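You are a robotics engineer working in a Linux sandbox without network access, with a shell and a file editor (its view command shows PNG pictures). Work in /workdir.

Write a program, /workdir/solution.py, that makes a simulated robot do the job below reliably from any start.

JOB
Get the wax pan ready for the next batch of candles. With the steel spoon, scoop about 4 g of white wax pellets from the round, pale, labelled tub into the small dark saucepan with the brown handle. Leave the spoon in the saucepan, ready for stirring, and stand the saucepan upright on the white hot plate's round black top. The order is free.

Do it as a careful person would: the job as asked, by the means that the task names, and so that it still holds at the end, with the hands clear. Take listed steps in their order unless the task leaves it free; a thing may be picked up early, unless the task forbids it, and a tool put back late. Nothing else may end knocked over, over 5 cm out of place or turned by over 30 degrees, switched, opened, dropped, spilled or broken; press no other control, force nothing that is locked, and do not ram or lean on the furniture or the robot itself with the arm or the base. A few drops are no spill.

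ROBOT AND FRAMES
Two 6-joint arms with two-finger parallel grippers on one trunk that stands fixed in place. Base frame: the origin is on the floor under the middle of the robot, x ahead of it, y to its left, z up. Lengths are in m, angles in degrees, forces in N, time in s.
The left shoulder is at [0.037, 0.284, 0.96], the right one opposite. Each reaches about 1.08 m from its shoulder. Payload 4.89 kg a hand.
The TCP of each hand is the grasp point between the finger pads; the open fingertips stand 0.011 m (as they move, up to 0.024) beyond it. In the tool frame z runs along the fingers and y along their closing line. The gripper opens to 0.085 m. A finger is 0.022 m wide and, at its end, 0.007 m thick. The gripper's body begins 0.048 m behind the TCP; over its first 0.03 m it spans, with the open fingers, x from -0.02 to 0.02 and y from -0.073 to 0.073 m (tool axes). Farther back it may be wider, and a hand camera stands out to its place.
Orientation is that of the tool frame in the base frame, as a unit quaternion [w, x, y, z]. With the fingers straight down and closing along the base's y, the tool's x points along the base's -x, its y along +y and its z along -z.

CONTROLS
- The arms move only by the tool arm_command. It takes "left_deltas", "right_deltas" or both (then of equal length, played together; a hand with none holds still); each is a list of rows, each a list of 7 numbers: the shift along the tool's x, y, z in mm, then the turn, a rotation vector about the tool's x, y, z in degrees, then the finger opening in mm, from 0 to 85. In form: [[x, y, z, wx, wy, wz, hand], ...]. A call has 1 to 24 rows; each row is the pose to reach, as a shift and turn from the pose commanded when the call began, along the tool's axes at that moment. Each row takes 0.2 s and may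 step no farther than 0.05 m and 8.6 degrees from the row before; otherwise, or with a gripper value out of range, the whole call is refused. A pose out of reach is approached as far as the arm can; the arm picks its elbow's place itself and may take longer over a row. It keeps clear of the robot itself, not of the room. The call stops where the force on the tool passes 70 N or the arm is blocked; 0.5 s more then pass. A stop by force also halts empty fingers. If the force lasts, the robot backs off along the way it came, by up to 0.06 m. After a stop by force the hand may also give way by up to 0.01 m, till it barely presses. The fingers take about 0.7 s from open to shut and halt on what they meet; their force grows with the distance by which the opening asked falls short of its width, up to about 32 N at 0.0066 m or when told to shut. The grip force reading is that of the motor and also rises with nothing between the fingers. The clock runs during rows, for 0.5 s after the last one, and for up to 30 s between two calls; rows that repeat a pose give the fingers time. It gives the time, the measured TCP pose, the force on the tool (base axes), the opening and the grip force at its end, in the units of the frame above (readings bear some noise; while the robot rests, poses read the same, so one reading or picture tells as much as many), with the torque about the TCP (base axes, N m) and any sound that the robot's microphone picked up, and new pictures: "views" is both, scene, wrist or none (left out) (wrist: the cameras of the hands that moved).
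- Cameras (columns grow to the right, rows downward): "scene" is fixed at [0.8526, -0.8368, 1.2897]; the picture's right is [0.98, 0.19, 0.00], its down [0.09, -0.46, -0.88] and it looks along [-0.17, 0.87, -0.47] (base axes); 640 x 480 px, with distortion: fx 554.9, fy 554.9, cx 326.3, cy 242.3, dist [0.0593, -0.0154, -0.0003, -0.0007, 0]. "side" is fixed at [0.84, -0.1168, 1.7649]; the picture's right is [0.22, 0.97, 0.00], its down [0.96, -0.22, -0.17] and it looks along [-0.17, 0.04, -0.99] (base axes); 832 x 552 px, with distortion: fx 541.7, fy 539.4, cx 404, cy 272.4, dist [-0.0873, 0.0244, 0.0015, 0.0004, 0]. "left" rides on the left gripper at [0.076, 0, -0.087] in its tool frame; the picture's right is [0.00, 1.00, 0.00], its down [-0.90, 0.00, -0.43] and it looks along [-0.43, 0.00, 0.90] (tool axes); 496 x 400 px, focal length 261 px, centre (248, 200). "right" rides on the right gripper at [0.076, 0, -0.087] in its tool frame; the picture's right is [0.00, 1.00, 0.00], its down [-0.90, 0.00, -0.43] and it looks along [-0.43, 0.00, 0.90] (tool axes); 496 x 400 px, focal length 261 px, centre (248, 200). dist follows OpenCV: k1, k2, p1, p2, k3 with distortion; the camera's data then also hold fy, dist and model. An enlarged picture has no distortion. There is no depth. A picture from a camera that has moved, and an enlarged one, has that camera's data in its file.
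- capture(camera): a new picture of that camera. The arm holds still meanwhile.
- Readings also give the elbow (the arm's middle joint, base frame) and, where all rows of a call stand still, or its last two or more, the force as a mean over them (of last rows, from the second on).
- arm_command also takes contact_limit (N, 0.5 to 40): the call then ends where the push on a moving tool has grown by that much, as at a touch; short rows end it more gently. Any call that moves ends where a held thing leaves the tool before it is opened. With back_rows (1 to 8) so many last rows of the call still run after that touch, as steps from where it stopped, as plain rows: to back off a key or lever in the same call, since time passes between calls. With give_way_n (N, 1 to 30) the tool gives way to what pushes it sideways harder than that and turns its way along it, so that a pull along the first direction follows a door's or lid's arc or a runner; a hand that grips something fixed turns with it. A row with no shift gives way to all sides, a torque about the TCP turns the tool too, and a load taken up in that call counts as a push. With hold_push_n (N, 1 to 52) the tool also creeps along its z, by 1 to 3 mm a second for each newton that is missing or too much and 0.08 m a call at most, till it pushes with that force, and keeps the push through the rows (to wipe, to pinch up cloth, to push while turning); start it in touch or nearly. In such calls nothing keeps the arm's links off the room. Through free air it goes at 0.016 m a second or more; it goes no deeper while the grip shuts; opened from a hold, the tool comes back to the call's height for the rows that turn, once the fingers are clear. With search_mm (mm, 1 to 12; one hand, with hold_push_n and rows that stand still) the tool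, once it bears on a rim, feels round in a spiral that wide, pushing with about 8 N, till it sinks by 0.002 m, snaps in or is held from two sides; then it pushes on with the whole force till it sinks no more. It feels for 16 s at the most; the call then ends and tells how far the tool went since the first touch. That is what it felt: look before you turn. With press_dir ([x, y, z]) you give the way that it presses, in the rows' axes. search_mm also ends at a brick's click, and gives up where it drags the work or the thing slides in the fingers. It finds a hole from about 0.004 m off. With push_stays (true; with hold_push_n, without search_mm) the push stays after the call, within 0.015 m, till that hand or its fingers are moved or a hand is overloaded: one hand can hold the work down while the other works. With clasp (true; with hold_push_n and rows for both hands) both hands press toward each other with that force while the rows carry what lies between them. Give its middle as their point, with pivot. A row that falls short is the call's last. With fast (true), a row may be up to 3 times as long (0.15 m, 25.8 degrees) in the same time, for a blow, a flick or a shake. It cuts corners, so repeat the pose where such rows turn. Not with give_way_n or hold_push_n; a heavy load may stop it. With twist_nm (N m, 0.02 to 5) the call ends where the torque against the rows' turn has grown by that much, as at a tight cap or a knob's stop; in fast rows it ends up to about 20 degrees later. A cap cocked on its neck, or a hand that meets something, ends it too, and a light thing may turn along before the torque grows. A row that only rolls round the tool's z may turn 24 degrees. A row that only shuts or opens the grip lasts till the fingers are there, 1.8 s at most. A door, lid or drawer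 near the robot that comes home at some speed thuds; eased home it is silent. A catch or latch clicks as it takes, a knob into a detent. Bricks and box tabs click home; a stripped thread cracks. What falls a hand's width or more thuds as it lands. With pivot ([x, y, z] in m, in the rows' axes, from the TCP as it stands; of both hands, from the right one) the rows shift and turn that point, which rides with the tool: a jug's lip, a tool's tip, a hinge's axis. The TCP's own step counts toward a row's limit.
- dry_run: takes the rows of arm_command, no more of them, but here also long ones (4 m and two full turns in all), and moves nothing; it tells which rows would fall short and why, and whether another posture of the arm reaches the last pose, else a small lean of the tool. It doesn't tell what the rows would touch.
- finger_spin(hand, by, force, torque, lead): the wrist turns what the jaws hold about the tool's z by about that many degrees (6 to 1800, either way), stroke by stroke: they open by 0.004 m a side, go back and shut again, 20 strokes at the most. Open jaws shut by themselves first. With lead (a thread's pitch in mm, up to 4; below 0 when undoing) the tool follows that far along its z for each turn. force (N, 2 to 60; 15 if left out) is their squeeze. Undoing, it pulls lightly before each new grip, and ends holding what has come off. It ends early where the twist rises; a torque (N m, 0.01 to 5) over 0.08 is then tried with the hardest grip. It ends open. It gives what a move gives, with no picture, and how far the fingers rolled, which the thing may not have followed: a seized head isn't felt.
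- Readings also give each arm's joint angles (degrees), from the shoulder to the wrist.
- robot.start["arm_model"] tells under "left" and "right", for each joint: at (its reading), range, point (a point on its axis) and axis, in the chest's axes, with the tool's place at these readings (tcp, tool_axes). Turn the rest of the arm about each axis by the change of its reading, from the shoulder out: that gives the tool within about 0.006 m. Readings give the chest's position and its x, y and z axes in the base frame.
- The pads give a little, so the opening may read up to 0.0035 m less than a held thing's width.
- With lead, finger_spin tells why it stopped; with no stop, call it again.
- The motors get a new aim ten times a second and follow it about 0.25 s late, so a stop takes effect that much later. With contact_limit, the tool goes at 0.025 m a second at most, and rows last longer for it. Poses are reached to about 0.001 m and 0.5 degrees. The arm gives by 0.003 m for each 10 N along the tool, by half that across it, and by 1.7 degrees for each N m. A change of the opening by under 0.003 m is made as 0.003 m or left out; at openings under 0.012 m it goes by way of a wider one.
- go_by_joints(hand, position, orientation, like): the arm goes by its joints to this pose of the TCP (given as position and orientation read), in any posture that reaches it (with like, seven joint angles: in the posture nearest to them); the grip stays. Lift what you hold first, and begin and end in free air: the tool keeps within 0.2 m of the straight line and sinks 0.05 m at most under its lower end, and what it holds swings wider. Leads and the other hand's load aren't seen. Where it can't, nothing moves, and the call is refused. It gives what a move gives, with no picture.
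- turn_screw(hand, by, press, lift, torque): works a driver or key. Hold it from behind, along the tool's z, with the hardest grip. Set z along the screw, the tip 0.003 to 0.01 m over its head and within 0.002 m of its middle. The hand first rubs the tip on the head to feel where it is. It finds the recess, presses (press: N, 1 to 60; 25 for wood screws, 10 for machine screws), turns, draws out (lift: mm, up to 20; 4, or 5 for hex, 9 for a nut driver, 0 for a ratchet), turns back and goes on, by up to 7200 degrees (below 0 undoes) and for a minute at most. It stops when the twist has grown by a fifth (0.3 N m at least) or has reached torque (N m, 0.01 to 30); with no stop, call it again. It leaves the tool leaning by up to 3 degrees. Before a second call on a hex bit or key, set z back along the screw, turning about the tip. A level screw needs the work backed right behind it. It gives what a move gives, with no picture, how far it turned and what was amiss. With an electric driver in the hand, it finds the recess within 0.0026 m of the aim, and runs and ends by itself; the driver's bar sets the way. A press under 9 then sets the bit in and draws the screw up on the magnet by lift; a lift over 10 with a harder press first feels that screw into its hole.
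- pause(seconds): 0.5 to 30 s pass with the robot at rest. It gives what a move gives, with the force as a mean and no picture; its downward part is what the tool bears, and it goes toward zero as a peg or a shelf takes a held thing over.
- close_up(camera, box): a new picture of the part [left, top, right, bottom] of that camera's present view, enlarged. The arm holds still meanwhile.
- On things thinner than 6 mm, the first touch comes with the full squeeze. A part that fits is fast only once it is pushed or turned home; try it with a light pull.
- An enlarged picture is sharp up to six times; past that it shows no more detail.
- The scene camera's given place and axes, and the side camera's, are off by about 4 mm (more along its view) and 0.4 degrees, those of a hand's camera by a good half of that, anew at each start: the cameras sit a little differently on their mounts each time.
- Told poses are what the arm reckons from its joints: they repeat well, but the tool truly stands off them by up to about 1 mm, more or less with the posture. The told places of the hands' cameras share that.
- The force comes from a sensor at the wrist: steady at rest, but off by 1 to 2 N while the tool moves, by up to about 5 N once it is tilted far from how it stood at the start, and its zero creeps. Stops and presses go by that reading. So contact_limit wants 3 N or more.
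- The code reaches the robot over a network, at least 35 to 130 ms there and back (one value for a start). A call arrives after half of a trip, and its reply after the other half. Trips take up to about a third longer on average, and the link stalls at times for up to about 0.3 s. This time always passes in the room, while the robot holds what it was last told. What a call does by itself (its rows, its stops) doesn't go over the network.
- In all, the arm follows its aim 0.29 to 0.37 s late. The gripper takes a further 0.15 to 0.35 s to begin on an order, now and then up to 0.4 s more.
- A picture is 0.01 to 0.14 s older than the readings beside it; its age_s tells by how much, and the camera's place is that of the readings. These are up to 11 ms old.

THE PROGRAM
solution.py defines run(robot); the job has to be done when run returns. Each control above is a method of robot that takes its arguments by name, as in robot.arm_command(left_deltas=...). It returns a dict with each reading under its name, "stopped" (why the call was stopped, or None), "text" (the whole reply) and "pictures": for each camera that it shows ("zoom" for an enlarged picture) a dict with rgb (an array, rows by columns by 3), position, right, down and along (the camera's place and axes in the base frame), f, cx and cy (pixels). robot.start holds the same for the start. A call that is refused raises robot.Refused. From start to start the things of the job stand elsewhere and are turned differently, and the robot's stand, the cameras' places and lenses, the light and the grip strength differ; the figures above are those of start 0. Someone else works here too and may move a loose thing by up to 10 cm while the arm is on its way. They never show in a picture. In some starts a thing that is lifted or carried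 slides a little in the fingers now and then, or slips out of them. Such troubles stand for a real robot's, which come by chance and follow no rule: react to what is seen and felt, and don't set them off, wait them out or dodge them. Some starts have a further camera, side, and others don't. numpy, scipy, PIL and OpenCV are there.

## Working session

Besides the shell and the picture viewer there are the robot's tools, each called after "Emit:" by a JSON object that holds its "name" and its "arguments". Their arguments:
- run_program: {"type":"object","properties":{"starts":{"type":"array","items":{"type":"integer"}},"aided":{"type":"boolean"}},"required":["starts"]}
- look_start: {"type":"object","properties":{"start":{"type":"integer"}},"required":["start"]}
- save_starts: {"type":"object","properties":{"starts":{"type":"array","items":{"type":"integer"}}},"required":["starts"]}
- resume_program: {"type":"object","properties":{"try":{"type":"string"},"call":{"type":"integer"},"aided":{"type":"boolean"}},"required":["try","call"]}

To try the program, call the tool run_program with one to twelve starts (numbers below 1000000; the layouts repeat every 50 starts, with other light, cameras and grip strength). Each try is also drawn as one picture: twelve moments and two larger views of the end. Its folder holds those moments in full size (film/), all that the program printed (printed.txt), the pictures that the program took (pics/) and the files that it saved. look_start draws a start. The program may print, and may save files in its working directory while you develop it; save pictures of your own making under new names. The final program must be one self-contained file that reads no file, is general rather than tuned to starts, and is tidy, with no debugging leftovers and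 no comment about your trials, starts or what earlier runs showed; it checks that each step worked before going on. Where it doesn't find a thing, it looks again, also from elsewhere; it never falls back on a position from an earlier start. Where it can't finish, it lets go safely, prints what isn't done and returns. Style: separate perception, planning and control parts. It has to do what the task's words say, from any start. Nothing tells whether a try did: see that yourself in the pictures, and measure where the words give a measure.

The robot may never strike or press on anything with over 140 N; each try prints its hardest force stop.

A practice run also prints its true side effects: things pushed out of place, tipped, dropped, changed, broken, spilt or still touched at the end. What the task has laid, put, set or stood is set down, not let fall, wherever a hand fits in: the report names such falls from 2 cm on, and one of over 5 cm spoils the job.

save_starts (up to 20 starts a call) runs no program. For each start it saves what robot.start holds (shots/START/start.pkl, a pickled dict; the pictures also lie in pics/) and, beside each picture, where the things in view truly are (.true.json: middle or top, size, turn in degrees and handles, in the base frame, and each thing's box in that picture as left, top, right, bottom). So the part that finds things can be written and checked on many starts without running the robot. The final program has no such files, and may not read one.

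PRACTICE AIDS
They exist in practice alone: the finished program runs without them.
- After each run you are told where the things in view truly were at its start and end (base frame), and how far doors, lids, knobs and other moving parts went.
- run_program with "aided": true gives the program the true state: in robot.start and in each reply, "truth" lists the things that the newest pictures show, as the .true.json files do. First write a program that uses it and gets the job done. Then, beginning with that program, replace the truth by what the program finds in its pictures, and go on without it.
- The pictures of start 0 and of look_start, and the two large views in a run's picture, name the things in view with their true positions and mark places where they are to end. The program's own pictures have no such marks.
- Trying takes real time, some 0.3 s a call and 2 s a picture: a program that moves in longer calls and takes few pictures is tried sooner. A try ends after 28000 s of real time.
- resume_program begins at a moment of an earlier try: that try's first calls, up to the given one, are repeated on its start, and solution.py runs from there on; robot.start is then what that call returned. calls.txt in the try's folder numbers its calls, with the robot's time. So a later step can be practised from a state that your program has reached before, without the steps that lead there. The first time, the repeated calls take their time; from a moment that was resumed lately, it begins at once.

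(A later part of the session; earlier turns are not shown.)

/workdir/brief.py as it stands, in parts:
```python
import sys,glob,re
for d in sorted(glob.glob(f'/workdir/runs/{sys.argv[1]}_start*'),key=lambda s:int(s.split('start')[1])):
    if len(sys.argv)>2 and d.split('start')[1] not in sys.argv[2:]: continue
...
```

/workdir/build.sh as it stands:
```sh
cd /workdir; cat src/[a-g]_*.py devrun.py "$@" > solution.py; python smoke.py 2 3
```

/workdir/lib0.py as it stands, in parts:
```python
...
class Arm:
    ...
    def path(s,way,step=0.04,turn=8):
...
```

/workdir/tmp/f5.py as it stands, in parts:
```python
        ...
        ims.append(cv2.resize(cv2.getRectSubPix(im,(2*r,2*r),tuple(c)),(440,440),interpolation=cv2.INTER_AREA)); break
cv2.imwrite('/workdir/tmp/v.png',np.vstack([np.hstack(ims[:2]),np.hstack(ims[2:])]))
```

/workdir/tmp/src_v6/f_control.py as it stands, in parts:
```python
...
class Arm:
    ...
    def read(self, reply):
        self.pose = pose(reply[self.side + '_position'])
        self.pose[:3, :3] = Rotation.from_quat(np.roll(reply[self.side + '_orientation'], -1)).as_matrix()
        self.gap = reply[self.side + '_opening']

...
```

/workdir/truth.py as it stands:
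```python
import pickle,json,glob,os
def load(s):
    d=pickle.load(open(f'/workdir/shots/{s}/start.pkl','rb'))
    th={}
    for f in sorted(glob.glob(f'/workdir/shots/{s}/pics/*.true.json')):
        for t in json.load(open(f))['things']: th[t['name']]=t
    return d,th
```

View /workdir/runs/038_start34/film.png

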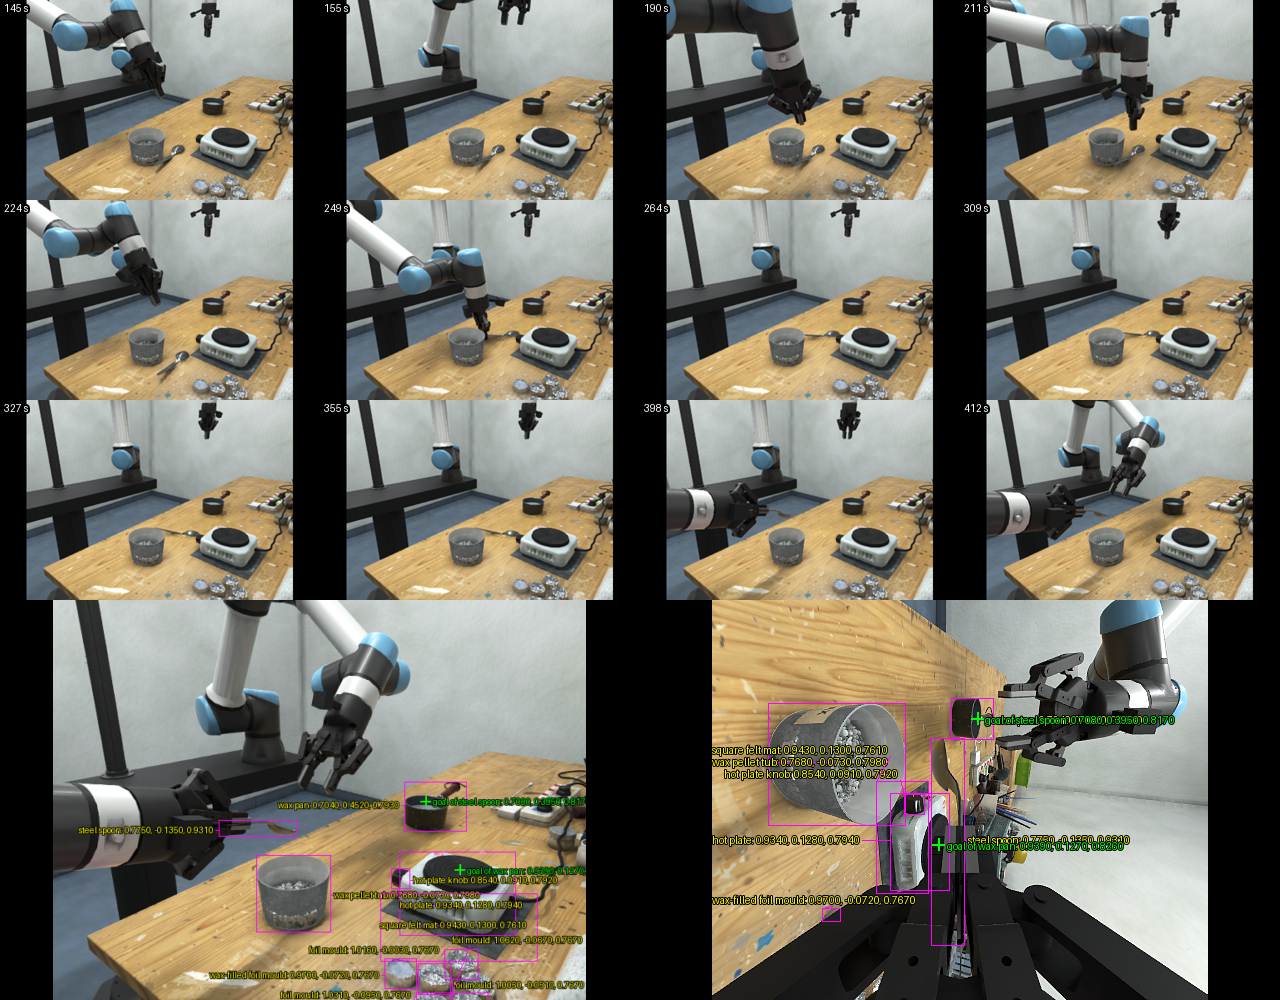

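```bash
cd /workdir; ls runs | grep -E "^0(29|3[0-9])" | sed 's/_start/ /' | awk '{a[$1]=a[$1]" "$2} END{for(k in a) print k, a[k]}' | sort; ls runs | sed 's/.*_start//' | sort -n | uniq | tr '\n' ' '; cp -r src tmp/src_v7; sh build.sh
```

```text
029  0 1 2 5
030  12 13 14 15 16 2 53 54 57 58 59 6
031  0 1 12 13 15 2 28 3 5 54 6
032  1 13 15 18 2 24 29 30 31 34 35 6
033  1 2 34 35 9
034  1 28 34 5 8 9
035  1 13 34 5 54 59 6 8 9
036  34
037  34
038  34
0 1 2 3 4 5 6 7 8 9 10 11 12 13 14 15 16 17 18 24 28 29 30 31 34 35 53 54 57 58 59 2 Done, with about 4.0 g of pellets.
     161 80 sc se
```

Emit:
{"name": "run_program", "arguments": {"starts": [19,20,21,22,23,25,26,27,32,33,36,37], "aided": false}}

```text
start 19: the program ran to its end; ended at 330 s after 187 calls; force stops 0; side effects: none; picture: runs/039_start19/film.png
truly, at the start (base frame, m): steel spoon middle [0.888, -0.232, 0.769], turned -95.0 degrees; wax pellet tub middle [0.734, -0.397, 0.798], turned -5.0 degrees; wax pan middle [0.712, 0.133, 0.793], turned -70.0 degrees; hot plate ring top [0.974, -0.084, 0.826], turned -96.0 degrees; phone charger middle [0.943, 0.389, 0.771], turned -98.0 degrees
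truly, at the end (base frame, m): steel spoon middle [0.962, -0.123, 0.871], turned -100.0 degrees; wax pellet tub middle [0.734, -0.397, 0.798], turned -5.0 degrees; wax pan middle [0.954, -0.036, 0.858], turned 110.0 degrees; hot plate ring top [0.974, -0.084, 0.826], turned -96.0 degrees; hot plate middle [0.969, -0.081, 0.793], turned -94.0 degrees; hot plate knob middle [0.884, -0.103, 0.792], turned to 0.0 degrees (shut 0.0, open 240.0); square felt mat middle [0.978, -0.081, 0.761], its own corners [[0.895, 0.021, 0.761], [0.877, -0.165, 0.761], [1.059, -0.183, 0.761], [1.077, 0.003, 0.761]], 100% lying open; wax-filled foil mould middle [0.966, -0.285, 0.767], turned 87.0 degrees; foil mould middle [1.025, -0.227, 0.767], turned 139.0 degrees; foil mould middle [1.005, -0.271, 0.767], turned 122.0 degrees; hot plate cord middle [1.078, 0.191, 0.797]; foil mould middle [1.054, -0.256, 0.767], turned -141.0 degrees; lilac paint jar lid middle [1.163, 0.119, 0.817], turned -82.0 degrees; foil mould middle [1.023, -0.319, 0.767], turned -75.0 degrees; orange pen middle [1.219, -0.018, 0.835], turned -166.0 degrees; yellow pen middle [1.222, -0.005, 0.834], turned -86.0 degrees
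truly, parts that move: hot plate knob turns from 0 (shut) to 240 (open) degrees: 0 at the start, 0 to 0 on the way, 0 at the end; blue socket switch turns from -13 (shut) to 13 (open) degrees: 13 at the start, 13 to 13 on the way, 13 at the end
The spoon slipped out of the fingers; looking again.
Done, with about 4.4 g of pellets.

start 20: the program ran to its end; ended at 208 s after 124 calls; force stops 0; side effects: none; picture: runs/039_start20/film.png
truly, at the start (base frame, m): steel spoon middle [0.929, -0.057, 0.769], turned -84.0 degrees; wax pellet tub middle [0.792, -0.2, 0.798], turned 79.0 degrees; wax pan middle [0.75, 0.248, 0.793], turned 144.0 degrees; hot plate ring top [0.983, 0.105, 0.826], turned -85.0 degrees
truly, at the end (base frame, m): steel spoon middle [0.967, 0.071, 0.87], turned -120.0 degrees; wax pellet tub middle [0.781, -0.205, 0.798], turned 82.0 degrees; wax pan middle [0.94, 0.133, 0.859], turned 145.0 degrees; hot plate ring top [0.983, 0.105, 0.826], turned -85.0 degrees; hot plate middle [0.978, 0.107, 0.794], turned -82.0 degrees; hot plate knob middle [0.899, 0.069, 0.792], turned to 0.0 degrees (shut 0.0, open 240.0); square felt mat middle [0.987, 0.109, 0.761], its own corners [[0.885, 0.193, 0.761], [0.905, 0.007, 0.761], [1.086, 0.025, 0.761], [1.067, 0.212, 0.761]], 100% lying open; wax-filled foil mould middle [1.016, -0.093, 0.767], turned 98.0 degrees; foil mould middle [1.062, -0.024, 0.767], turned 150.0 degrees; foil mould middle [1.051, -0.072, 0.767], turned 134.0 degrees; foil mould middle [1.096, -0.047, 0.767], turned -130.0 degrees; foil mould middle [1.078, -0.116, 0.767], turned -64.0 degrees; foil mould middle [1.108, -0.087, 0.767], turned -82.0 degrees; hot plate cord middle [1.031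, 0.396, 0.797]; lilac paint jar lid middle [1.128, 0.341, 0.817], turned -70.0 degrees; foil mould middle [1.123, -0.125, 0.767], turned 61.0 degrees
truly, parts that move: hot plate knob turns from 0 (shut) to 240 (open) degrees: 0 at the start, 0 to 0 on the way, 0 at the end
Done, with about 4.1 g of pellets.

start 21: the program ran to its end; ended at 302 s after 179 calls; force stops 0; side effects: none; picture: runs/039_start21/film.png
truly, at the start (base frame, m): steel spoon middle [0.879, -0.157, 0.769], turned -91.0 degrees; wax pellet tub middle [0.712, -0.356, 0.798], turned 19.0 degrees; wax pan middle [0.68, -0.061, 0.793], turned 82.0 degrees; hot plate ring top [0.952, -0.003, 0.826], turned -91.0 degrees
truly, at the end (base frame, m): steel spoon middle [0.938, -0.041, 0.87], turned -110.0 degrees; wax pellet tub middle [0.712, -0.356, 0.798], turned 19.0 degrees; wax pan middle [0.95, 0.048, 0.858], turned 90.0 degrees; hot plate ring top [0.952, -0.003, 0.826], turned -91.0 degrees; hot plate middle [0.947, -0.001, 0.793], turned -89.0 degrees; hot plate knob middle [0.864, -0.03, 0.792], turned to -0.0 degrees (shut 0.0, open 240.0); square felt mat middle [0.956, 0.0, 0.761], its own corners [[0.865, 0.095, 0.761], [0.863, -0.092, 0.761], [1.046, -0.094, 0.761], [1.047, 0.093, 0.761]], 100% lying open; lilac paint jar lid middle [1.123, 0.216, 0.817], turned -77.0 degrees; foil mould middle [1.016, -0.14, 0.767], turned 144.0 degrees; wax-filled foil mould middle [0.962, -0.204, 0.767], turned 92.0 degrees; orange pen middle [1.191, 0.085, 0.835], turned -161.0 degrees; hot plate cord middle [1.032, 0.28, 0.797]; yellow pen middle [1.192, 0.098, 0.834], turned -81.0 degrees; foil mould middle [1.0, -0.186, 0.767], turned 127.0 degrees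; pencil middle [1.194, 0.107, 0.838], turned -133.0 degrees; pink marker middle [1.197, 0.08, 0.837], turned 64.0 degrees
truly, parts that move: hot plate knob turns from 0 (shut) to 240 (open) degrees: 0 at the start, 0 to 0 on the way, -0 at the end
Done, with about 4.3 g of pellets.

start 22: the program ran to its end; ended at 245 s after 149 calls; force stops 0; side effects: none; picture: runs/039_start22/film.png
truly, at the start (base frame, m): steel spoon middle [0.893, -0.086, 0.769], turned -86.0 degrees; wax pellet tub middle [0.697, -0.155, 0.798], turned -125.0 degrees; wax pan middle [0.644, 0.32, 0.793], turned 101.0 degrees; hot plate ring top [0.953, 0.074, 0.826], turned -86.0 degrees
truly, at the end (base frame, m): steel spoon middle [0.943, 0.035, 0.871], turned -110.0 degrees; wax pellet tub middle [0.697, -0.154, 0.798], turned -125.0 degrees; wax pan middle [0.943, 0.124, 0.858], turned 100.0 degrees; hot plate ring top [0.953, 0.074, 0.827], turned -86.0 degrees; hot plate middle [0.948, 0.075, 0.794], turned -84.0 degrees; hot plate knob middle [0.868, 0.04, 0.792], turned to 0.0 degrees (shut 0.0, open 240.0); square felt mat middle [0.957, 0.078, 0.761], its own corners [[0.858, 0.165, 0.761], [0.872, -0.022, 0.761], [1.054, -0.009, 0.761], [1.04, 0.178, 0.761]], 100% lying open; wax-filled foil mould middle [0.979, -0.125, 0.767], turned 97.0 degrees; foil mould middle [1.028, -0.058, 0.767], turned 149.0 degrees; foil mould middle [1.016, -0.105, 0.767], turned 132.0 degrees; lilac paint jar lid middle [1.105, 0.306, 0.817], turned -72.0 degrees; hot plate cord middle [1.01, 0.363, 0.797]; orange pen middle [1.184, 0.181, 0.835], turned -157.0 degrees; foil mould middle [1.061, -0.082, 0.767], turned -131.0 degrees; yellow pen middle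 [1.184, 0.194, 0.834], turned -76.0 degrees; pencil middle [1.185, 0.204, 0.838], turned -128.0 degrees
truly, parts that move: hot plate knob turns from 0 (shut) to 240 (open) degrees: 0 at the start, 0 to 0 on the way, 0 at the end
Done, with about 4.3 g of pellets.

start 23: the program ran to its end; ended at 360 s after 231 calls; force stops 0; side effects: none; picture: runs/039_start23/film.png
truly, at the start (base frame, m): steel spoon middle [0.849, -0.132, 0.769], turned -89.0 degrees; wax pellet tub middle [0.628, 0.04, 0.798], turned 98.0 degrees; wax pan middle [0.679, 0.262, 0.793], turned 18.0 degrees; hot plate ring top [0.919, 0.024, 0.826], turned -90.0 degrees; hot plate knob middle [0.832, -0.005, 0.792], turned to 0.0 degrees (shut 0.0, open 240.0); hot plate middle [0.914, 0.026, 0.794], turned -87.0 degrees; wax-filled foil mould middle [0.933, -0.177, 0.767], turned 93.0 degrees; phone charger middle [0.838, 0.491, 0.771], turned -92.0 degrees; square felt mat middle [0.923, 0.027, 0.761], its own corners [[0.83, 0.12, 0.761], [0.832, -0.067, 0.761], [1.014, -0.065, 0.761], [1.012, 0.122, 0.761]], 100% lying open
truly, at the end (base frame, m): steel spoon middle [0.893, -0.005, 0.87], turned -137.0 degrees; wax pellet tub middle [0.626, 0.042, 0.798], turned 98.0 degrees; wax pan middle [0.899, 0.071, 0.858], turned 110.0 degrees; hot plate ring top [0.919, 0.024, 0.826], turned -90.0 degrees; hot plate middle [0.914, 0.026, 0.793], turned -87.0 degrees; hot plate knob middle [0.832, -0.005, 0.792], turned to 0.0 degrees (shut 0.0, open 240.0); square felt mat middle [0.923, 0.027, 0.761], its own corners [[0.83, 0.12, 0.761], [0.832, -0.067, 0.761], [1.014, -0.065, 0.761], [1.012, 0.122, 0.761]], 100% lying open; wax-filled foil mould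 middle [0.933, -0.177, 0.767], turned 93.0 degrees; foil mould middle [0.97, -0.159, 0.767], turned 129.0 degrees; foil mould middle [0.985, -0.112, 0.767], turned 145.0 degrees; foil mould middle [1.017, -0.139, 0.767], turned -135.0 degrees; foil mould middle [0.993, -0.205, 0.767], turned -69.0 degrees; lilac paint jar lid middle [1.086, 0.245, 0.817], turned -76.0 degrees; hot plate cord middle [0.994, 0.308, 0.797]; foil mould middle [1.025, -0.179, 0.767], turned -87.0 degrees; orange pen middle [1.156, 0.116, 0.835], turned -160.0 degrees
truly, parts that move: hot plate knob turns from 0 (shut) to 240 (open) degrees: 0 at the start, 0 to 0 on the way, 0 at the end; blue socket switch turns from -13 (shut) to 13 (open) degrees: 13 at the start, 13 to 13 on the way, 13 at the end; second yellow socket switch turns from -13 (shut) to 13 (open) degrees: 13 at the start, 13 to 13 on the way, 13 at the end
Done, with about 4.4 g of pellets.

start 25: the program ran to its end; ended at 305 s after 209 calls; force stops 0; side effects: none; picture: runs/039_start25/film.png
truly, at the start (base frame, m): steel spoon middle [0.865, 0.016, 0.769], turned -83.0 degrees; wax pellet tub middle [0.693, -0.157, 0.798], turned -111.0 degrees; wax pan middle [0.663, 0.415, 0.793], turned 140.0 degrees; hot plate ring top [0.916, 0.179, 0.826], turned -83.0 degrees; phone charger middle [0.779, 0.633, 0.771], turned -85.0 degrees; blue socket switch middle [0.823, 0.666, 0.791], turned to 13.0 degrees (shut -13.0, open 13.0); hot plate plug middle [0.858, 0.659, 0.794], turned -84.0 degrees; second yellow socket switch middle [0.818, 0.718, 0.791], turned to 13.0 degrees (shut -13.0, open 13.0); charger cable middle [0.728, 0.768, 0.763]
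truly, at the end (base frame, m): steel spoon middle [0.906, 0.142, 0.87], turned -115.0 degrees; wax pellet tub middle [0.693, -0.158, 0.798], turned -111.0 degrees; wax pan middle [0.875, 0.212, 0.858], turned 140.0 degrees; hot plate ring top [0.915, 0.179, 0.826], turned -83.0 degrees; hot plate middle [0.91, 0.18, 0.793], turned -81.0 degrees; hot plate knob middle [0.832, 0.14, 0.792], turned to 0.0 degrees (shut 0.0, open 240.0); square felt mat middle [0.919, 0.183, 0.761], its own corners [[0.816, 0.264, 0.761], [0.84, 0.079, 0.761], [1.021, 0.102, 0.761], [0.996, 0.288, 0.761]], 100% lying open; wax-filled foil mould middle [0.953, -0.018, 0.767], turned 100.0 degrees; foil mould middle [0.988, 0.004, 0.767], turned 135.0 degrees; foil mould middle [0.998, 0.052, 0.767], turned 152.0 degrees; foil mould middle [1.033, 0.03, 0.767], turned -128.0 degrees; foil mould middle [1.016, -0.039, 0.767], turned -62.0 degrees; foil mould middle [1.045, -0.01, 0.767], turned -80.0 degrees; hot plate cord middle [0.956, 0.471, 0.798]; lilac paint jar lid middle [1.054, 0.419, 0.817], turned -69.0 degrees; foil mould middle [1.062, -0.048, 0.767], turned 62.0 degrees
truly, parts that move: blue socket switch turns from -13 (shut) to 13 (open) degrees: 13 at the start, 13 to 13 on the way, 13 at the end; second yellow socket switch turns from -13 (shut) to 13 (open) degrees: 13 at the start, 13 to 13 on the way, 13 at the end; hot plate knob turns from 0 (shut) to 240 (open) degrees: 0 at the start, 0 to 0 on the way, 0 at the end
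Done, with about 4.4 g of pellets.

start 26: the program ran to its end; ended at 291 s after 173 calls; force stops 0; side effects: none; picture: runs/039_start26/film.png
truly, at the start (base frame, m): steel spoon middle [0.919, -0.156, 0.769], turned -89.0 degrees; wax pellet tub middle [0.708, -0.233, 0.798], turned 129.0 degrees; wax pan middle [0.68, 0.034, 0.793], turned -72.0 degrees; hot plate ring top [0.987, 0.001, 0.826], turned -89.0 degrees
truly, at the end (base frame, m): steel spoon middle [0.979, -0.041, 0.87], turned -103.0 degrees; wax pellet tub middle [0.707, -0.233, 0.798], turned 129.0 degrees; wax pan middle [0.969, 0.047, 0.858], turned 109.0 degrees; hot plate ring top [0.987, 0.001, 0.826], turned -89.0 degrees; hot plate middle [0.982, 0.003, 0.793], turned -87.0 degrees; hot plate knob middle [0.9, -0.029, 0.792], turned to 0.0 degrees (shut 0.0, open 240.0); square felt mat middle [0.99, 0.004, 0.761], its own corners [[0.896, 0.096, 0.761], [0.901, -0.091, 0.761], [1.083, -0.087, 0.761], [1.078, 0.101, 0.761]], 100% lying open; foil mould middle [1.055, -0.134, 0.767], turned 146.0 degrees; wax-filled foil mould middle [1.003, -0.199, 0.767], turned 94.0 degrees; foil mould middle [1.04, -0.181, 0.767], turned 129.0 degrees; lilac paint jar lid middle [1.15, 0.225, 0.817], turned -75.0 degrees; hot plate cord middle [1.057, 0.287, 0.797]; foil mould middle [1.087, -0.16, 0.767], turned -134.0 degrees; orange pen middle [1.222, 0.097, 0.835], turned -159.0 degrees; yellow pen middle [1.223, 0.11, 0.834], turned -79.0 degrees; pink marker middle [1.228, 0.093, 0.837], turned 66.0 degrees
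truly, parts that move: hot plate knob turns from 0 (shut) to 240 (open) degrees: 0 at the start, 0 to 0 on the way, 0 at the end; blue socket switch turns from -13 (shut) to 13 (open) degrees: 13 at the start, 13 to 13 on the way, 13 at the end
Done, with about 3.7 g of pellets.

start 27: the program ran to its end; ended at 222 s after 123 calls; force stops 0; side effects: none; picture: runs/039_start27/film.png
truly, at the start (base frame, m): steel spoon middle [0.912, -0.061, 0.769], turned -85.0 degrees; wax pellet tub middle [0.712, -0.247, 0.798], turned -100.0 degrees; wax pan middle [0.682, 0.37, 0.793], turned 79.0 degrees; hot plate ring top [0.97, 0.099, 0.826], turned -86.0 degrees
truly, at the end (base frame, m): steel spoon middle [0.965, 0.057, 0.87], turned -99.0 degrees; wax pellet tub middle [0.712, -0.247, 0.798], turned -100.0 degrees; wax pan middle [0.97, 0.149, 0.858], turned 90.0 degrees; hot plate ring top [0.97, 0.099, 0.826], turned -86.0 degrees; hot plate middle [0.965, 0.101, 0.793], turned -83.0 degrees; hot plate knob middle [0.885, 0.064, 0.792], turned to 0.0 degrees (shut 0.0, open 240.0); square felt mat middle [0.974, 0.102, 0.761], its own corners [[0.874, 0.189, 0.761], [0.89, 0.002, 0.761], [1.072, 0.017, 0.761], [1.056, 0.203, 0.761]], 100% lying open; wax-filled foil mould middle [0.998, -0.1, 0.767], turned 97.0 degrees; lilac paint jar lid middle [1.121, 0.332, 0.817], turned -72.0 degrees; foil mould middle [1.046, -0.032, 0.767], turned 149.0 degrees; foil mould middle [1.034, -0.079, 0.767], turned 133.0 degrees; orange pen middle [1.2, 0.207, 0.835], turned -156.0 degrees; yellow pen middle [1.2, 0.221, 0.834], turned -76.0 degrees; pink marker middle [1.207, 0.204, 0.837], turned 69.0 degrees; pencil middle [1.201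, 0.23, 0.838], turned -128.0 degrees; stencil brush middle [1.209, 0.227, 0.863], turned 164.0 degrees
truly, parts that move: hot plate knob turns from 0 (shut) to 240 (open) degrees: 0 at the start, 0 to 0 on the way, 0 at the end; blue socket switch turns from -13 (shut) to 13 (open) degrees: 13 at the start, 13 to 13 on the way, 13 at the end
Done, with about 4.0 g of pellets.

start 32: the program ran to its end; ended at 296 s after 173 calls; force stops 0; side effects: none; picture: runs/039_start32/film.png
truly, at the start (base frame, m): steel spoon middle [0.876, -0.072, 0.769], turned -88.0 degrees; wax pellet tub middle [0.662, -0.211, 0.798], turned 35.0 degrees; wax pan middle [0.765, 0.287, 0.793], turned 32.0 degrees; hot plate ring top [0.943, 0.085, 0.826], turned -89.0 degrees
truly, at the end (base frame, m): steel spoon middle [0.949, 0.045, 0.87], turned -76.0 degrees; wax pellet tub middle [0.662, -0.212, 0.798], turned 35.0 degrees; wax pan middle [0.923, 0.133, 0.858], turned 110.0 degrees; hot plate ring top [0.943, 0.085, 0.826], turned -89.0 degrees; hot plate middle [0.938, 0.087, 0.794], turned -87.0 degrees; hot plate knob middle [0.856, 0.055, 0.792], turned to 0.0 degrees (shut 0.0, open 240.0); square felt mat middle [0.947, 0.088, 0.761], its own corners [[0.852, 0.18, 0.761], [0.857, -0.007, 0.761], [1.04, -0.002, 0.761], [1.034, 0.185, 0.761]], 100% lying open; lilac paint jar lid middle [1.106, 0.309, 0.817], turned -75.0 degrees; hot plate cord middle [1.013, 0.371, 0.797]; foil mould middle [1.011, -0.05, 0.767], turned 146.0 degrees; orange pen middle [1.178, 0.181, 0.835], turned -159.0 degrees; yellow pen middle [1.179, 0.194, 0.834], turned -79.0 degrees; wax-filled foil mould middle [0.96, -0.116, 0.767], turned 94.0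 degrees; pink marker middle [1.185, 0.177, 0.837], turned 66.0 degrees; pencil middle [1.18, 0.204, 0.838], turned -131.0 degrees; stencil brush middle [1.188, 0.2, 0.863], turned 161.0 degrees
truly, parts that move: hot plate knob turns from 0 (shut) to 240 (open) degrees: 0 at the start, 0 to 0 on the way, 0 at the end; blue socket switch turns from -13 (shut) to 13 (open) degrees: 13 at the start, 13 to 13 on the way, 13 at the end; second yellow socket switch turns from -13 (shut) to 13 (open) degrees: 13 at the start, 13 to 13 on the way, 13 at the end
Done, with about 4.1 g of pellets.

start 33: the program ran to its end; ended at 277 s after 160 calls; force stops 0; side effects: none; picture: runs/039_start33/film.png
truly, at the start (base frame, m): steel spoon middle [0.891, -0.192, 0.769], turned -93.0 degrees; wax pellet tub middle [0.796, -0.355, 0.798], turned -4.0 degrees; wax pan middle [0.682, 0.011, 0.793], turned -116.0 degrees; hot plate ring top [0.971, -0.041, 0.826], turned -94.0 degrees
truly, at the end (base frame, m): steel spoon middle [0.959, -0.08, 0.87], turned -111.0 degrees; wax pellet tub middle [0.796, -0.356, 0.798], turned -5.0 degrees; wax pan middle [0.951, 0.007, 0.859], turned 110.0 degrees; hot plate ring top [0.972, -0.042, 0.826], turned -94.0 degrees; hot plate middle [0.967, -0.039, 0.794], turned -91.0 degrees; hot plate knob middle [0.883, -0.065, 0.792], turned to 0.0 degrees (shut 0.0, open 240.0); square felt mat middle [0.975, -0.039, 0.761], its own corners [[0.888, 0.06, 0.761], [0.879, -0.127, 0.761], [1.061, -0.136, 0.761], [1.071, 0.05, 0.761]], 100% lying open; foil mould middle [1.028, -0.181, 0.767], turned 141.0 degrees; wax-filled foil mould middle [0.972, -0.242, 0.767], turned 89.0 degrees; foil mould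 middle [1.01, -0.227, 0.767], turned 125.0 degrees; lilac paint jar lid middle [1.152, 0.169, 0.817], turned -80.0 degrees; hot plate cord middle [1.064, 0.238, 0.797]; foil mould middle [1.059, -0.21, 0.767], turned -139.0 degrees; orange pen middle [1.214, 0.035, 0.835], turned -164.0 degrees; yellow pen middle [1.216, 0.048, 0.834], turned -84.0 degrees; foil mould middle [1.03, -0.274, 0.767], turned -73.0 degrees
truly, parts that move: hot plate knob turns from 0 (shut) to 240 (open) degrees: 0 at the start, 0 to 0 on the way, 0 at the end; blue socket switch turns from -13 (shut) to 13 (open) degrees: 13 at the start, 13 to 13 on the way, 13 at the end
Done, with about 4.3 g of pellets.

start 36: the program ran to its end; ended at 305 s after 186 calls; force stops 0; side effects: none; picture: runs/039_start36/film.png
truly, at the start (base frame, m): steel spoon middle [0.86, -0.229, 0.769], turned -94.0 degrees; wax pellet tub middle [0.611, -0.303, 0.798], turned 6.0 degrees; wax pan middle [0.73, 0.042, 0.793], turned -64.0 degrees; hot plate ring top [0.942, -0.079, 0.826], turned -95.0 degrees
truly, at the end (base frame, m): steel spoon middle [0.949, -0.122, 0.87], turned -76.0 degrees; wax pellet tub middle [0.612, -0.304, 0.798], turned 6.0 degrees; wax pan middle [0.923, -0.034, 0.858], turned 110.0 degrees; hot plate ring top [0.943, -0.079, 0.826], turned -95.0 degrees; hot plate middle [0.938, -0.077, 0.794], turned -92.0 degrees; hot plate knob middle [0.853, -0.101, 0.792], turned to 0.0 degrees (shut 0.0, open 240.0); square felt mat middle [0.946, -0.076, 0.761], its own corners [[0.861, 0.024, 0.761], [0.848, -0.163, 0.761], [1.03, -0.176, 0.761], [1.043, 0.011, 0.761]], 100% lying open; lilac paint jar lid middle [1.126, 0.129, 0.817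], turned -80.0 degrees; hot plate cord middle [1.039, 0.199, 0.797]; foil mould middle [0.997, -0.22, 0.767], turned 140.0 degrees; lilac paint jar middle [1.126, 0.129, 0.79], turned -80.0 degrees; wax-filled foil mould middle [0.94, -0.28, 0.767], turned 88.0 degrees; foil mould middle [0.979, -0.265, 0.767], turned 124.0 degrees; screwdriver middle [1.201, -0.003, 0.839], turned 151.0 degrees; pink pen cup middle [1.198, 0.001, 0.819], turned -95.0 degrees; wax granule bag middle [1.162, -0.137, 0.805]
truly, parts that move: hot plate knob turns from 0 (shut) to 240 (open) degrees: 0 at the start, 0 to 0 on the way, 0 at the end; blue socket switch turns from -13 (shut) to 13 (open) degrees: 13 at the start, 13 to 13 on the way, 13 at the end; second yellow socket switch turns from -13 (shut) to 13 (open) degrees: 13 at the start, 13 to 13 on the way, 13 at the end
Done, with about 4.4 g of pellets.

start 37: the program ran to its end; ended at 257 s after 136 calls; force stops 0; side effects: none; picture: runs/039_start37/film.png
truly, at the start (base frame, m): steel spoon middle [0.836, -0.15, 0.769], turned -91.0 degrees; wax pellet tub middle [0.645, -0.306, 0.798], turned 161.0 degrees; wax pan middle [0.635, -0.024, 0.793], turned -46.0 degrees; hot plate ring top [0.91, 0.004, 0.826], turned -92.0 degrees; foil mould middle [0.914, -0.385, 0.767], turned 56.0 degrees; hot plate knob middle [0.822, -0.022, 0.792], turned to 0.0 degrees (shut 0.0, open 240.0)
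truly, at the end (base frame, m): steel spoon middle [0.903, -0.037, 0.87], turned -98.0 degrees; wax pellet tub middle [0.645, -0.306, 0.798], turned 160.0 degrees; wax pan middle [0.889, 0.051, 0.858], turned 110.0 degrees; hot plate ring top [0.91, 0.004, 0.826], turned -92.0 degrees; hot plate middle [0.905, 0.006, 0.793], turned -89.0 degrees; hot plate knob middle [0.822, -0.022, 0.792], turned to -0.0 degrees (shut 0.0, open 240.0); square felt mat middle [0.914, 0.007, 0.761], its own corners [[0.824, 0.103, 0.761], [0.82, -0.084, 0.761], [1.003, -0.088, 0.761], [1.006, 0.099, 0.761]], 100% lying open; foil mould middle [0.972, -0.134, 0.767], turned 143.0 degrees; wax-filled foil mould middle [0.918, -0.197, 0.767], turned 91.0 degrees; foil mould middle [0.956, -0.18, 0.767], turned 127.0 degrees; lilac paint jar lid middle [1.083, 0.22, 0.817], turned -77.0 degrees; hot plate cord middle [0.993, 0.286, 0.797]; foil mould middle [1.003, -0.161, 0.767], turned -137.0 degrees; orange pen middle [1.149, 0.089, 0.835], turned -162.0 degrees; yellow pen middle [1.151, 0.102, 0.834], turned -81.0 degrees; pink marker middle [1.156, 0.085, 0.837], turned 64.0 degrees
truly, parts that move: hot plate knob turns from 0 (shut) to 240 (open) degrees: 0 at the start, 0 to 0 on the way, -0 at the end; blue socket switch turns from -13 (shut) to 13 (open) degrees: 13 at the start, 13 to 13 on the way, 13 at the end; second yellow socket switch turns from -13 (shut) to 13 (open) degrees: 13 at the start, 13 to 13 on the way, 13 at the end
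Done, with about 4.1 g of pellets.
```

```bash
cd /workdir; cat ex.py; python ex.py 039 2>&1 | cut -c1-250 | head -40; ls runs/039_start19 runs/039_start19/film; grep -h "SETBACK\|STUCK" runs/039*/log.txt
```

```text
import sys,glob,re
for d in sorted(glob.glob(f'runs/{sys.argv[1]}_start*')):
    o=[]
    for l in open(d+'/log.txt'):
        w=l.split()
        if 'WEIGH' in l: o.append(w[2][:-1] if len(w[2])==4 else w[2])
        elif re.search(r'\] scoop',l): o.append('|')
        elif re.search(r'\] shed',l): o.append('s'+w[-1][:2])
        elif re.search(r'\] regrip',l): o.append('REGRIP')
        elif l.startswith(('DUMP','SETBACK','STUCK')): o.append(' '.join(w[:4 if 'DUMP' not in l else 1])+'\n   ')
    print(d[9:],*o)
start19 SETBACK spoon slipped out
    | 5.7 s44 4.4 s47 4.7 s49 5.1 s52 4.3
start20 | 5.8 s45 4.1
start21 | 4.9 s43 4.5 s45 4.4 s48 4.6 s50 4.3
start22 | 5.8 s45 4.5 s47 4.4 s50 4.2
start23 | 6.0 s45 5.5 s49 5.0 s52 4.8 s54 4.6 s57 3.4 | 6.2 s46 6.1 s51 4.4
start25 | 6.1 s45 6.0 s50 5.4 REGRIP | 6.7 s47 6.2 s53 4.6 s55 4.5 s58 4.3
start26 | 5.9 s45 5.3 s48 5.0 s51 4.9 s53 3.7
start27 | 5.8 s45 3.9
start32 | 6.4 s46 4.7 s49 4.6 s51 4.5 s54 4.1
start33 | 6.5 s46 4.7 s49 4.4 s51 4.3
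start36 | 5.1 s43 4.7 s45 4.6 s48 4.6 s50 4.5 s53 4.3
start37 | 4.9 s43 4.0
runs/039_start19:
calls.txt
film
film.png
log.txt
pics
pics.pkl
printed.txt
solution.py
trace.pkl

runs/039_start19/film:
00_0s.png
01_41s.png
02_63s.png
03_81s.png
04_111s.png
05_130s.png
06_149s.png
07_176s.png
08_207s.png
09_243s.png
10_288s.png
11_330s.png
SETBACK spoon slipped out of the fingers
```

```bash
cd /workdir; cat > ends.py <<'EOF'
import sys,glob; sys.path.insert(0,'/workdir')
from dev import *
ims=[]
for d in sorted(glob.glob(f'/workdir/runs/{sys.argv[1]}_start*')):
    fs=sorted(glob.glob(d+'/pics/*.png')); 
    L=[f for f in fs if 'left' in f][-1]; R=[f for f in fs if 'right' in f][-1]
    a=cv2.imread(L)[:260,90:400]; b=cv2.imread(R)[:260,90:400]
    im=np.hstack([a,b]); cv2.putText(im,d.split('_')[-1],(5,20),0,0.6,(0,255,0),2); ims.append(cv2.resize(im,None,fx=0.8,fy=0.8,interpolation=cv2.INTER_AREA))
while len(ims)%3: ims.append(ims[0]*0)
cv2.imwrite('/workdir/tmp/v.png',np.vstack([np.hstack(ims[i:i+3]) for i in range(0,len(ims),3)]))
EOF
ls runs/039_start19/pics | tail -4; python ends.py 039; sed -n 1,45p runs/039_start19/log.txt | cut -c1-170
```

```text
217_left.json
217_left.png
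218_right.json
218_right.png
[0 t=0 r=0] survey
  find tub 733.8 -396.1 760.0 0.0 0.0 0.0 best agree 0.72 true None
  find pan 690.7 185.4 760.0 -69.4 0.0 0.0 best agree 0.93 true None
  find plate 971.5 -83.4 760.0 23.5 0.0 0.0 best agree 0.97 true None
  find spoon 890.6 -170.3 771.5 87.3 0.0 0.0 best agree 0.76 true None
[10 t=14 r=97] locate_spoon
  find tub None best agree 0.00 true None
  find pan None best agree 0.27 true None
  SPOON 892.6 -169.5 771.6 84.4 -0.2 -15.1 agree 0.75 () False
[19 t=56 r=160] take_handle
  feel False [0.1, -0.1, -0.8]
  gap 0.0176
[26 t=75 r=193] park_spoon right
[26 t=75 r=193] pinch_edges
  track spoon agree 0.73 [0.9, -0.0, 0.0] true None
  feel True [-1.7, 0.4, 5.5]
  gap 0.0132
   [34 t=89.2] stopped in row 5 (right hand): the held thing left the tool; the commanded pose is now the measured one
SETBACK spoon slipped out of the fingers
[34 t=89 r=218] recover
[35 t=90 r=220] survey
[35 t=90 r=220] locate_spoon
  find tub None best agree 0.00 true None
  find pan None best agree 0.22 true None
  SPOON 914.8 -210.3 797.8 -3.3 -10.8 -13.6 agree -0.03 () False
  LEAN tub None 0.00
  LEAN pan None 0.00
  SPOON 890.7 -171.8 771.9 80.3 -0.3 13.9 agree 0.79 () False
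[41 t=96 r=243] park_spoon right
[41 t=96 r=243] pinch_edges
  feel True [1.3, 0.1, 5.4]
  gap 0.0117
  feel False [0.4, -0.6, -0.1]
[50 t=126 r=293] locate_spoon
  find tub None best agree 0.00 true None
  find pan None best agree 0.17 true None
  SPOON 697.8 -0.6 772.4 90.8 -0.4 10.2 agree 0.86 () False
[56 t=131 r=306] hand_over
[56 t=131 r=306] pinch_edges
  track spoon agree 0.90 [-0.1, -3.3, 0.0] true None
  feel True [1.1, 0.1, 6.1]
  gap 0.0141
[65 t=158 r=348] take_faces
  gap 0.0024
  track tub agree 0.87 [-1.1, -1.6, 0.0] true None
```

View /workdir/tmp/v.png

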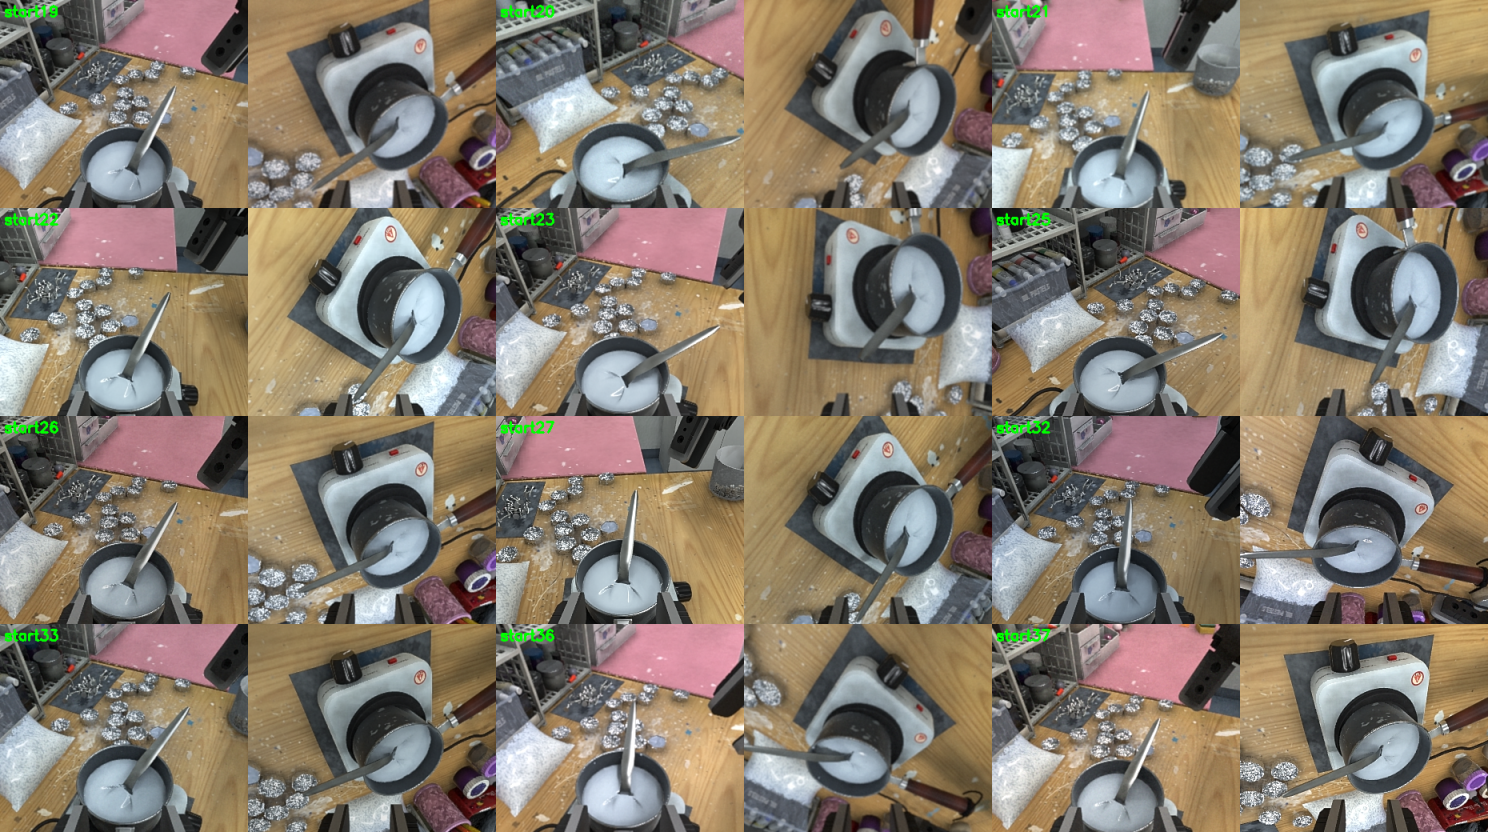

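```bash
cd /workdir; cat src/d_reach.py; cat src/[a-g]_*.py > tmp/final.py; awk 'length>120{print FILENAME": "FNR": "length}' src/*.py; python -m pyflakes tmp/final.py 2>&1 | head; python - <<'EOF'
import ast,re
s=open('/workdir/tmp/final.py').read(); t=ast.parse(s)
names=[]
for n in ast.walk(t):
    if isinstance(n,(ast.FunctionDef,ast.ClassDef)): names.append(n.name)
for n in t.body:
    if isinstance(n,ast.Assign):
        for x in ast.walk(n.targets[0]):
            if isinstance(x,ast.Name): names.append(x.id)
print([n for n in set(names) if len(re.findall(r'\b'+n+r'\b',s))<2])
print([ (n.name,n.end_lineno-n.lineno) for n in ast.walk(t) if isinstance(n,ast.FunctionDef) and not ast.get_docstring(n) and n.end_lineno-n.lineno>3])
EOF
```

```text
# =============================================================================
# Planning
# =============================================================================

class Reach:
    """Closed-form inverse kinematics of one arm, in the elbow-up posture it starts in."""

    def __init__(self, start, side):
        model = start['arm_model'][side]
        live = [i for i, axis in enumerate(model['axis']) if length(axis) > 0.5]
        point, axis = np.array(model['point'])[live], unit(np.array(model['axis'])[live])
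        self.limits = np.array(model['range'])[live]
        self.limits[4, 0] = 10
        self.base = point[0] + start['chest position']
        self.mirror = np.sign(axis[0, 2])
        self.upper, self.fore, self.wrist = (
            length(np.cross(point[i + 1] - point[i], axis[j])) for i, j in ((1, 1), (2, 1), (4, 5)))
        self.offset = abs(dot(point[4] - point[0], axis[1]))
        self.hand = dot(model['tcp'] - point[4], np.array(model['tool_axes'][2]))

    def wrist_axes(self, path):
        """The wrist's centre, the arm plane's outward and sideways directions, and the wrist link's."""
        along = path[:, :3, 2]
        centre = place(path) - self.hand * along
        span = centre - self.base
        swing = np.degrees(np.arcsin(np.clip(self.offset / length(span[:, :2]), 0, 1)))
        plane = bearing(span.T) - self.mirror * swing
        side = heading(plane + 90)
        return centre, heading(plane), side, unit(np.cross(along, side))

    def solve(self, path):
        """Joint angles for each tool pose, and balls (x, y, z, radius) that cover forearm and wrist."""
        centre, out, side, link = self.wrist_axes(path)
        along, across = path[:, :3, 2], path[:, :3, 0]
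        knuckle = centre - self.wrist * link
        ahead, up = dot(knuckle - self.base, out), knuckle[:, 2] - self.base[2]
        bend = np.arccos(np.clip(
            (ahead ** 2 + up ** 2 - self.upper ** 2 - self.fore ** 2) / (2 * self.upper * self.fore), -1, 1))
        lift = np.arctan2(ahead, up) - np.arctan2(self.fore * np.sin(bend), self.upper + self.fore * np.cos(bend))
        angles = np.degrees(np.stack([
            self.mirror * np.arctan2(out[:, 1], out[:, 0]), lift, bend,
            lift + bend + np.arctan2(link[:, 2], dot(link, out)),
            np.arccos(np.clip(dot(along, side), -1, 1)),
            np.unwrap(np.arctan2(dot(np.cross(across, link), along), -dot(link, across)))], -1))
        elbow = self.base + self.upper * (np.sin(lift)[:, None] * out + np.cos(lift)[:, None] * UP)
        end = knuckle - self.mirror * self.offset * side
        centres = np.stack([centre, knuckle, end, 0.75 * end + 0.25 * elbow, (end + elbow) / 2], 1)
        radii = np.broadcast_to([[0.06], [0.06], [0.06], [0.045], [0.045]], (len(path), 5, 1))
        return angles, np.concatenate([centres, radii], -1)

    def roll(self, frame):
        """The last joint's angle at a tool pose."""
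        return self.solve(frame[None])[0][0, 5]

    def slack(self, angles):
        """Degrees left to the nearest joint limit; a nearly straight elbow counts as one."""
        low = self.limits[:, 0] + [0, 0, 14, 0, 0, 0]
        return min((angles - low).min(), (self.limits[:, 1] - angles).min())

    def swing(self, a, b):
        """A straight path from a to b on which the wrist rolls within its range."""
        rolls = [self.roll(a), self.roll(b)]
        lean = np.degrees(np.arccos(np.clip(a[:3, 2] @ b[:3, 2], -1, 1)))
        count = int(max(apart(a, b) / 0.045, np.hypot(lean, rolls[1] - rolls[0]) / 7)) + 1
        share = np.linspace(0, 1, count + 1)[:, None]
        path = np.tile(np.eye(4), (count + 1, 1, 1))
        path[:, :3, 2] = along = unit(a[:3, 2] + share * (b[:3, 2] - a[:3, 2]))
        path[:, :3, 3] = place(a) + share * (place(b) - place(a))
        roll = Rotation.from_rotvec(along * (rolls[0] + share * (rolls[1] - rolls[0])), degrees=True)
        path[:, :3, 0] = roll.apply(-self.wrist_axes(path)[3])
        path[:, :3, 1] = np.cross(along, path[:, :3, 0])
        return through(path, 0.048, 8.4)


python3.13: No module named pyflakes
[]
[('tub_likeness', 4), ('pan_likeness', 7), ('spoon_likeness', 5), ('spoon_frames', 4), ('run', 19), ('__init__', 15), ('__init__', 10), ('__init__', 11), ('__init__', 5), ('balls', 4), ('slide_to', 18), ('__init__', 6), ('__init__', 9), ('work', 13), ('look_from', 5), ('drag_spoon', 9), ('park_spoon', 7), ('hand_over', 4), ('empty_spoon', 4), ('take_handle', 4), ('check_result', 7), ('let_go', 4)]
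```

```bash
cd /workdir; grep -h "track\|find\|SPOON\|LEAN\|inhand\|INSPECT" runs/039*/log.txt | python -c "
import sys,re,collections
d=collections.defaultdict(list)
for l in sys.stdin:
    w=l.split()
    if w[0]=='track': d['track '+w[1]].append(float(w[3]))
    elif w[0]=='find' and w[2]!='None': d['find '+w[1]].append(float(w[w.index('agree')+1]))
    elif w[0]=='find': d['nofind '+w[1]].append(float(w[w.index('agree')+1]))
    elif w[0]=='SPOON': d['spoon'].append(float(w[w.index('agree')+1]))
    elif w[0]=='LEAN': d['lean '+w[1]].append(float(w[-1]))
    elif w[0]=='inhand': d['inhand'].append(float(w[-1]))
    else: d['inspect'].append(float(w[2][1:]))
for k,v in d.items(): v=sorted(v); print(k,len(v),v[:5],v[-3:])
"; grep -h "feel\|gap 0" runs/039*/log.txt | sort | uniq -c | sort -k2,3 | awk '{print $2,$3,$4,$5,$6}' | tr '\n' ';' | cut -c1-2500
```

```text
find tub 12 [0.71, 0.72, 0.79, 0.83, 0.85] [0.88, 0.89, 0.89]
find pan 14 [0.46, 0.55, 0.86, 0.88, 0.91] [0.93, 0.94, 0.94]
find plate 12 [0.96, 0.97, 0.97, 0.97, 0.97] [0.97, 0.97, 0.97]
find spoon 12 [0.71, 0.73, 0.74, 0.74, 0.76] [0.78, 0.78, 0.79]
nofind tub 25 [0.0, 0.0, 0.0, 0.0, 0.0] [0.0, 0.0, 0.0]
nofind pan 23 [0.0, 0.11, 0.15, 0.16, 0.17] [0.37, 0.39, 0.89]
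spoon 26 [-0.03, 0.74, 0.75, 0.75, 0.75] [0.87, 0.87, 0.87]
track spoon 23 [0.71, 0.73, 0.73, 0.73, 0.74] [0.88, 0.88, 0.9]
lean tub 1 [0.0] [0.0]
lean pan 25 [0.0, 0.58, 0.66, 0.73, 0.74] [0.84, 0.84, 0.85]
track tub 85 [0.79, 0.8, 0.8, 0.8, 0.8] [0.92, 0.92, 0.92]
inspect 70 [0.77, 0.77, 0.77, 0.78, 0.78] [0.9, 0.9, 0.9]
track pan 36 [0.78, 0.79, 0.79, 0.79, 0.79] [0.94, 0.94, 0.94]
track plate 24 [0.75, 0.88, 0.89, 0.9, 0.94] [0.96, 0.96, 0.96]
inhand 60 [0.82, 0.83, 0.83, 0.85, 0.85] [0.91, 0.91, 0.91]
feel False [-0.0, -0.0, 0.1];feel False [-0.0, 0.1, 0.6];feel False [-0.1, -0.1, 0.2];feel False [-0.1, -0.2, -0.3];feel False [-0.1, -0.3, 0.3];feel False [-0.1, -0.3, 0.9];feel False [-0.1, 0.2, -0.2];feel False [-0.1, 0.4, 0.2];feel False [-0.2, -0.2, 0.6];feel False [-0.2, 0.3, -0.1];feel False [-0.3, -0.7, -0.1];feel False [-0.3, 0.4, -0.0];feel False [-0.3, 0.7, -0.1];feel False [-0.5, 0.6, -0.1];feel False [-0.6, -0.9, -0.4];feel False [-0.6, 0.1, -0.2];feel False [-0.7, -0.2, -0.1];feel False [0.0, -0.7, -0.0];feel False [0.1, -0.1, -0.8];feel False [0.1, -0.2, -0.1];feel False [0.1, 0.0, -0.7];feel False [0.2, 0.1, 0.1];feel False [0.2, 0.2, 0.2];feel False [0.3, 0.1, 0.3];feel False [0.3, 0.2, 0.1];feel False [0.3, 0.4, 0.4];feel False [0.4, -0.6, -0.1];feel False [0.4, 0.4, -0.3];feel False [0.5, 0.2, 0.0];feel False [0.6, -0.4, 0.4];feel False [1.0, -0.2, 0.1];feel True [-0.4, -0.1, 12.5];feel True [-0.4, -0.2, 13.8];feel True [-0.4, 0.2, 6.0];feel True [-0.6, -0.3, 6.0];feel True [-0.6, -1.6, 5.7];feel True [-0.6, 0.1, 6.1];feel True [-0.7, -0.4, 6.3];feel True [-0.7, 0.1, 5.9];feel True [-1.0, 0.0, 6.5];feel True [-1.0, 0.5, 6.5];feel True [-1.1, -0.2, 6.1];feel True [-1.2, -0.1, 5.8];feel True [-1.3, 0.2, 5.9];feel True [-1.4, -0.0, 6.1];feel True [-1.4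, -0.1, 6.3];feel True [-1.4, -0.2, 6.4];feel True [-1.5, -0.0, 6.6];feel True [-1.5, 0.3, 5.5];feel True [-1.6, 0.6, 5.9];feel True [-1.7, 0.4, 5.5];feel True [-1.8, -0.1, 6.3];feel True [-2.0, 0.2, 5.3];feel True [-2.0, 0.6, 5.9];feel True [0.0, 0.2, 14.7];feel True [0.1, 0.2, 14.2];feel True [0.3, -0.1, 13.9];feel True [0.3, -0.5, 11.4];feel True [0.4, 0.1, 12.7];feel True [0.5, -0.3, 12.8];feel True [0.5, 0.2, 13.3];feel True [0.6, 0.0, 13.6];feel True [0.6, 0.1, 12.9];feel True [0.6, 0.2, 13.6];feel True [1.1, 0.1, 6.1];feel True [1.3, 0.1, 5.4];feel True [1.4, -0.1, 5.7];feel True [1.4, 0.2, 5.7];gap 0.0023   ;gap 0.0024   ;gap 0.0025   ;gap 0.0027   ;gap 0.0029   ;gap 0.0115   ;gap 0.0117   ;gap 0.0127   ;gap 0.0128   ;gap 0.0129   ;gap 0.0131   ;gap 0.0132   ;gap 0.0133   ;gap 0.0136   ;gap 0.0141   ;gap 0.0167   ;gap 0.0168   ;gap 0.0175   ;gap 0.0176   ;gap 0.0177   ;
```

```bash
cd /workdir; grep "find pan [0-9]" runs/03[0-9]*/log.txt | awk '{ if ($13<0.8) print }' | cut -c1-170; grep "find tub [0-9]" runs/03[0-9]*/log.txt | awk '{ if ($13<0.65) print }' | cut -c1-170;  grep "find pan None" runs/039*/log.txt | awk '{ if ($7>0.45) print }' | cut -c1-170
```

```text
runs/039_start21/log.txt:  find pan None best agree 0.89 true None
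```

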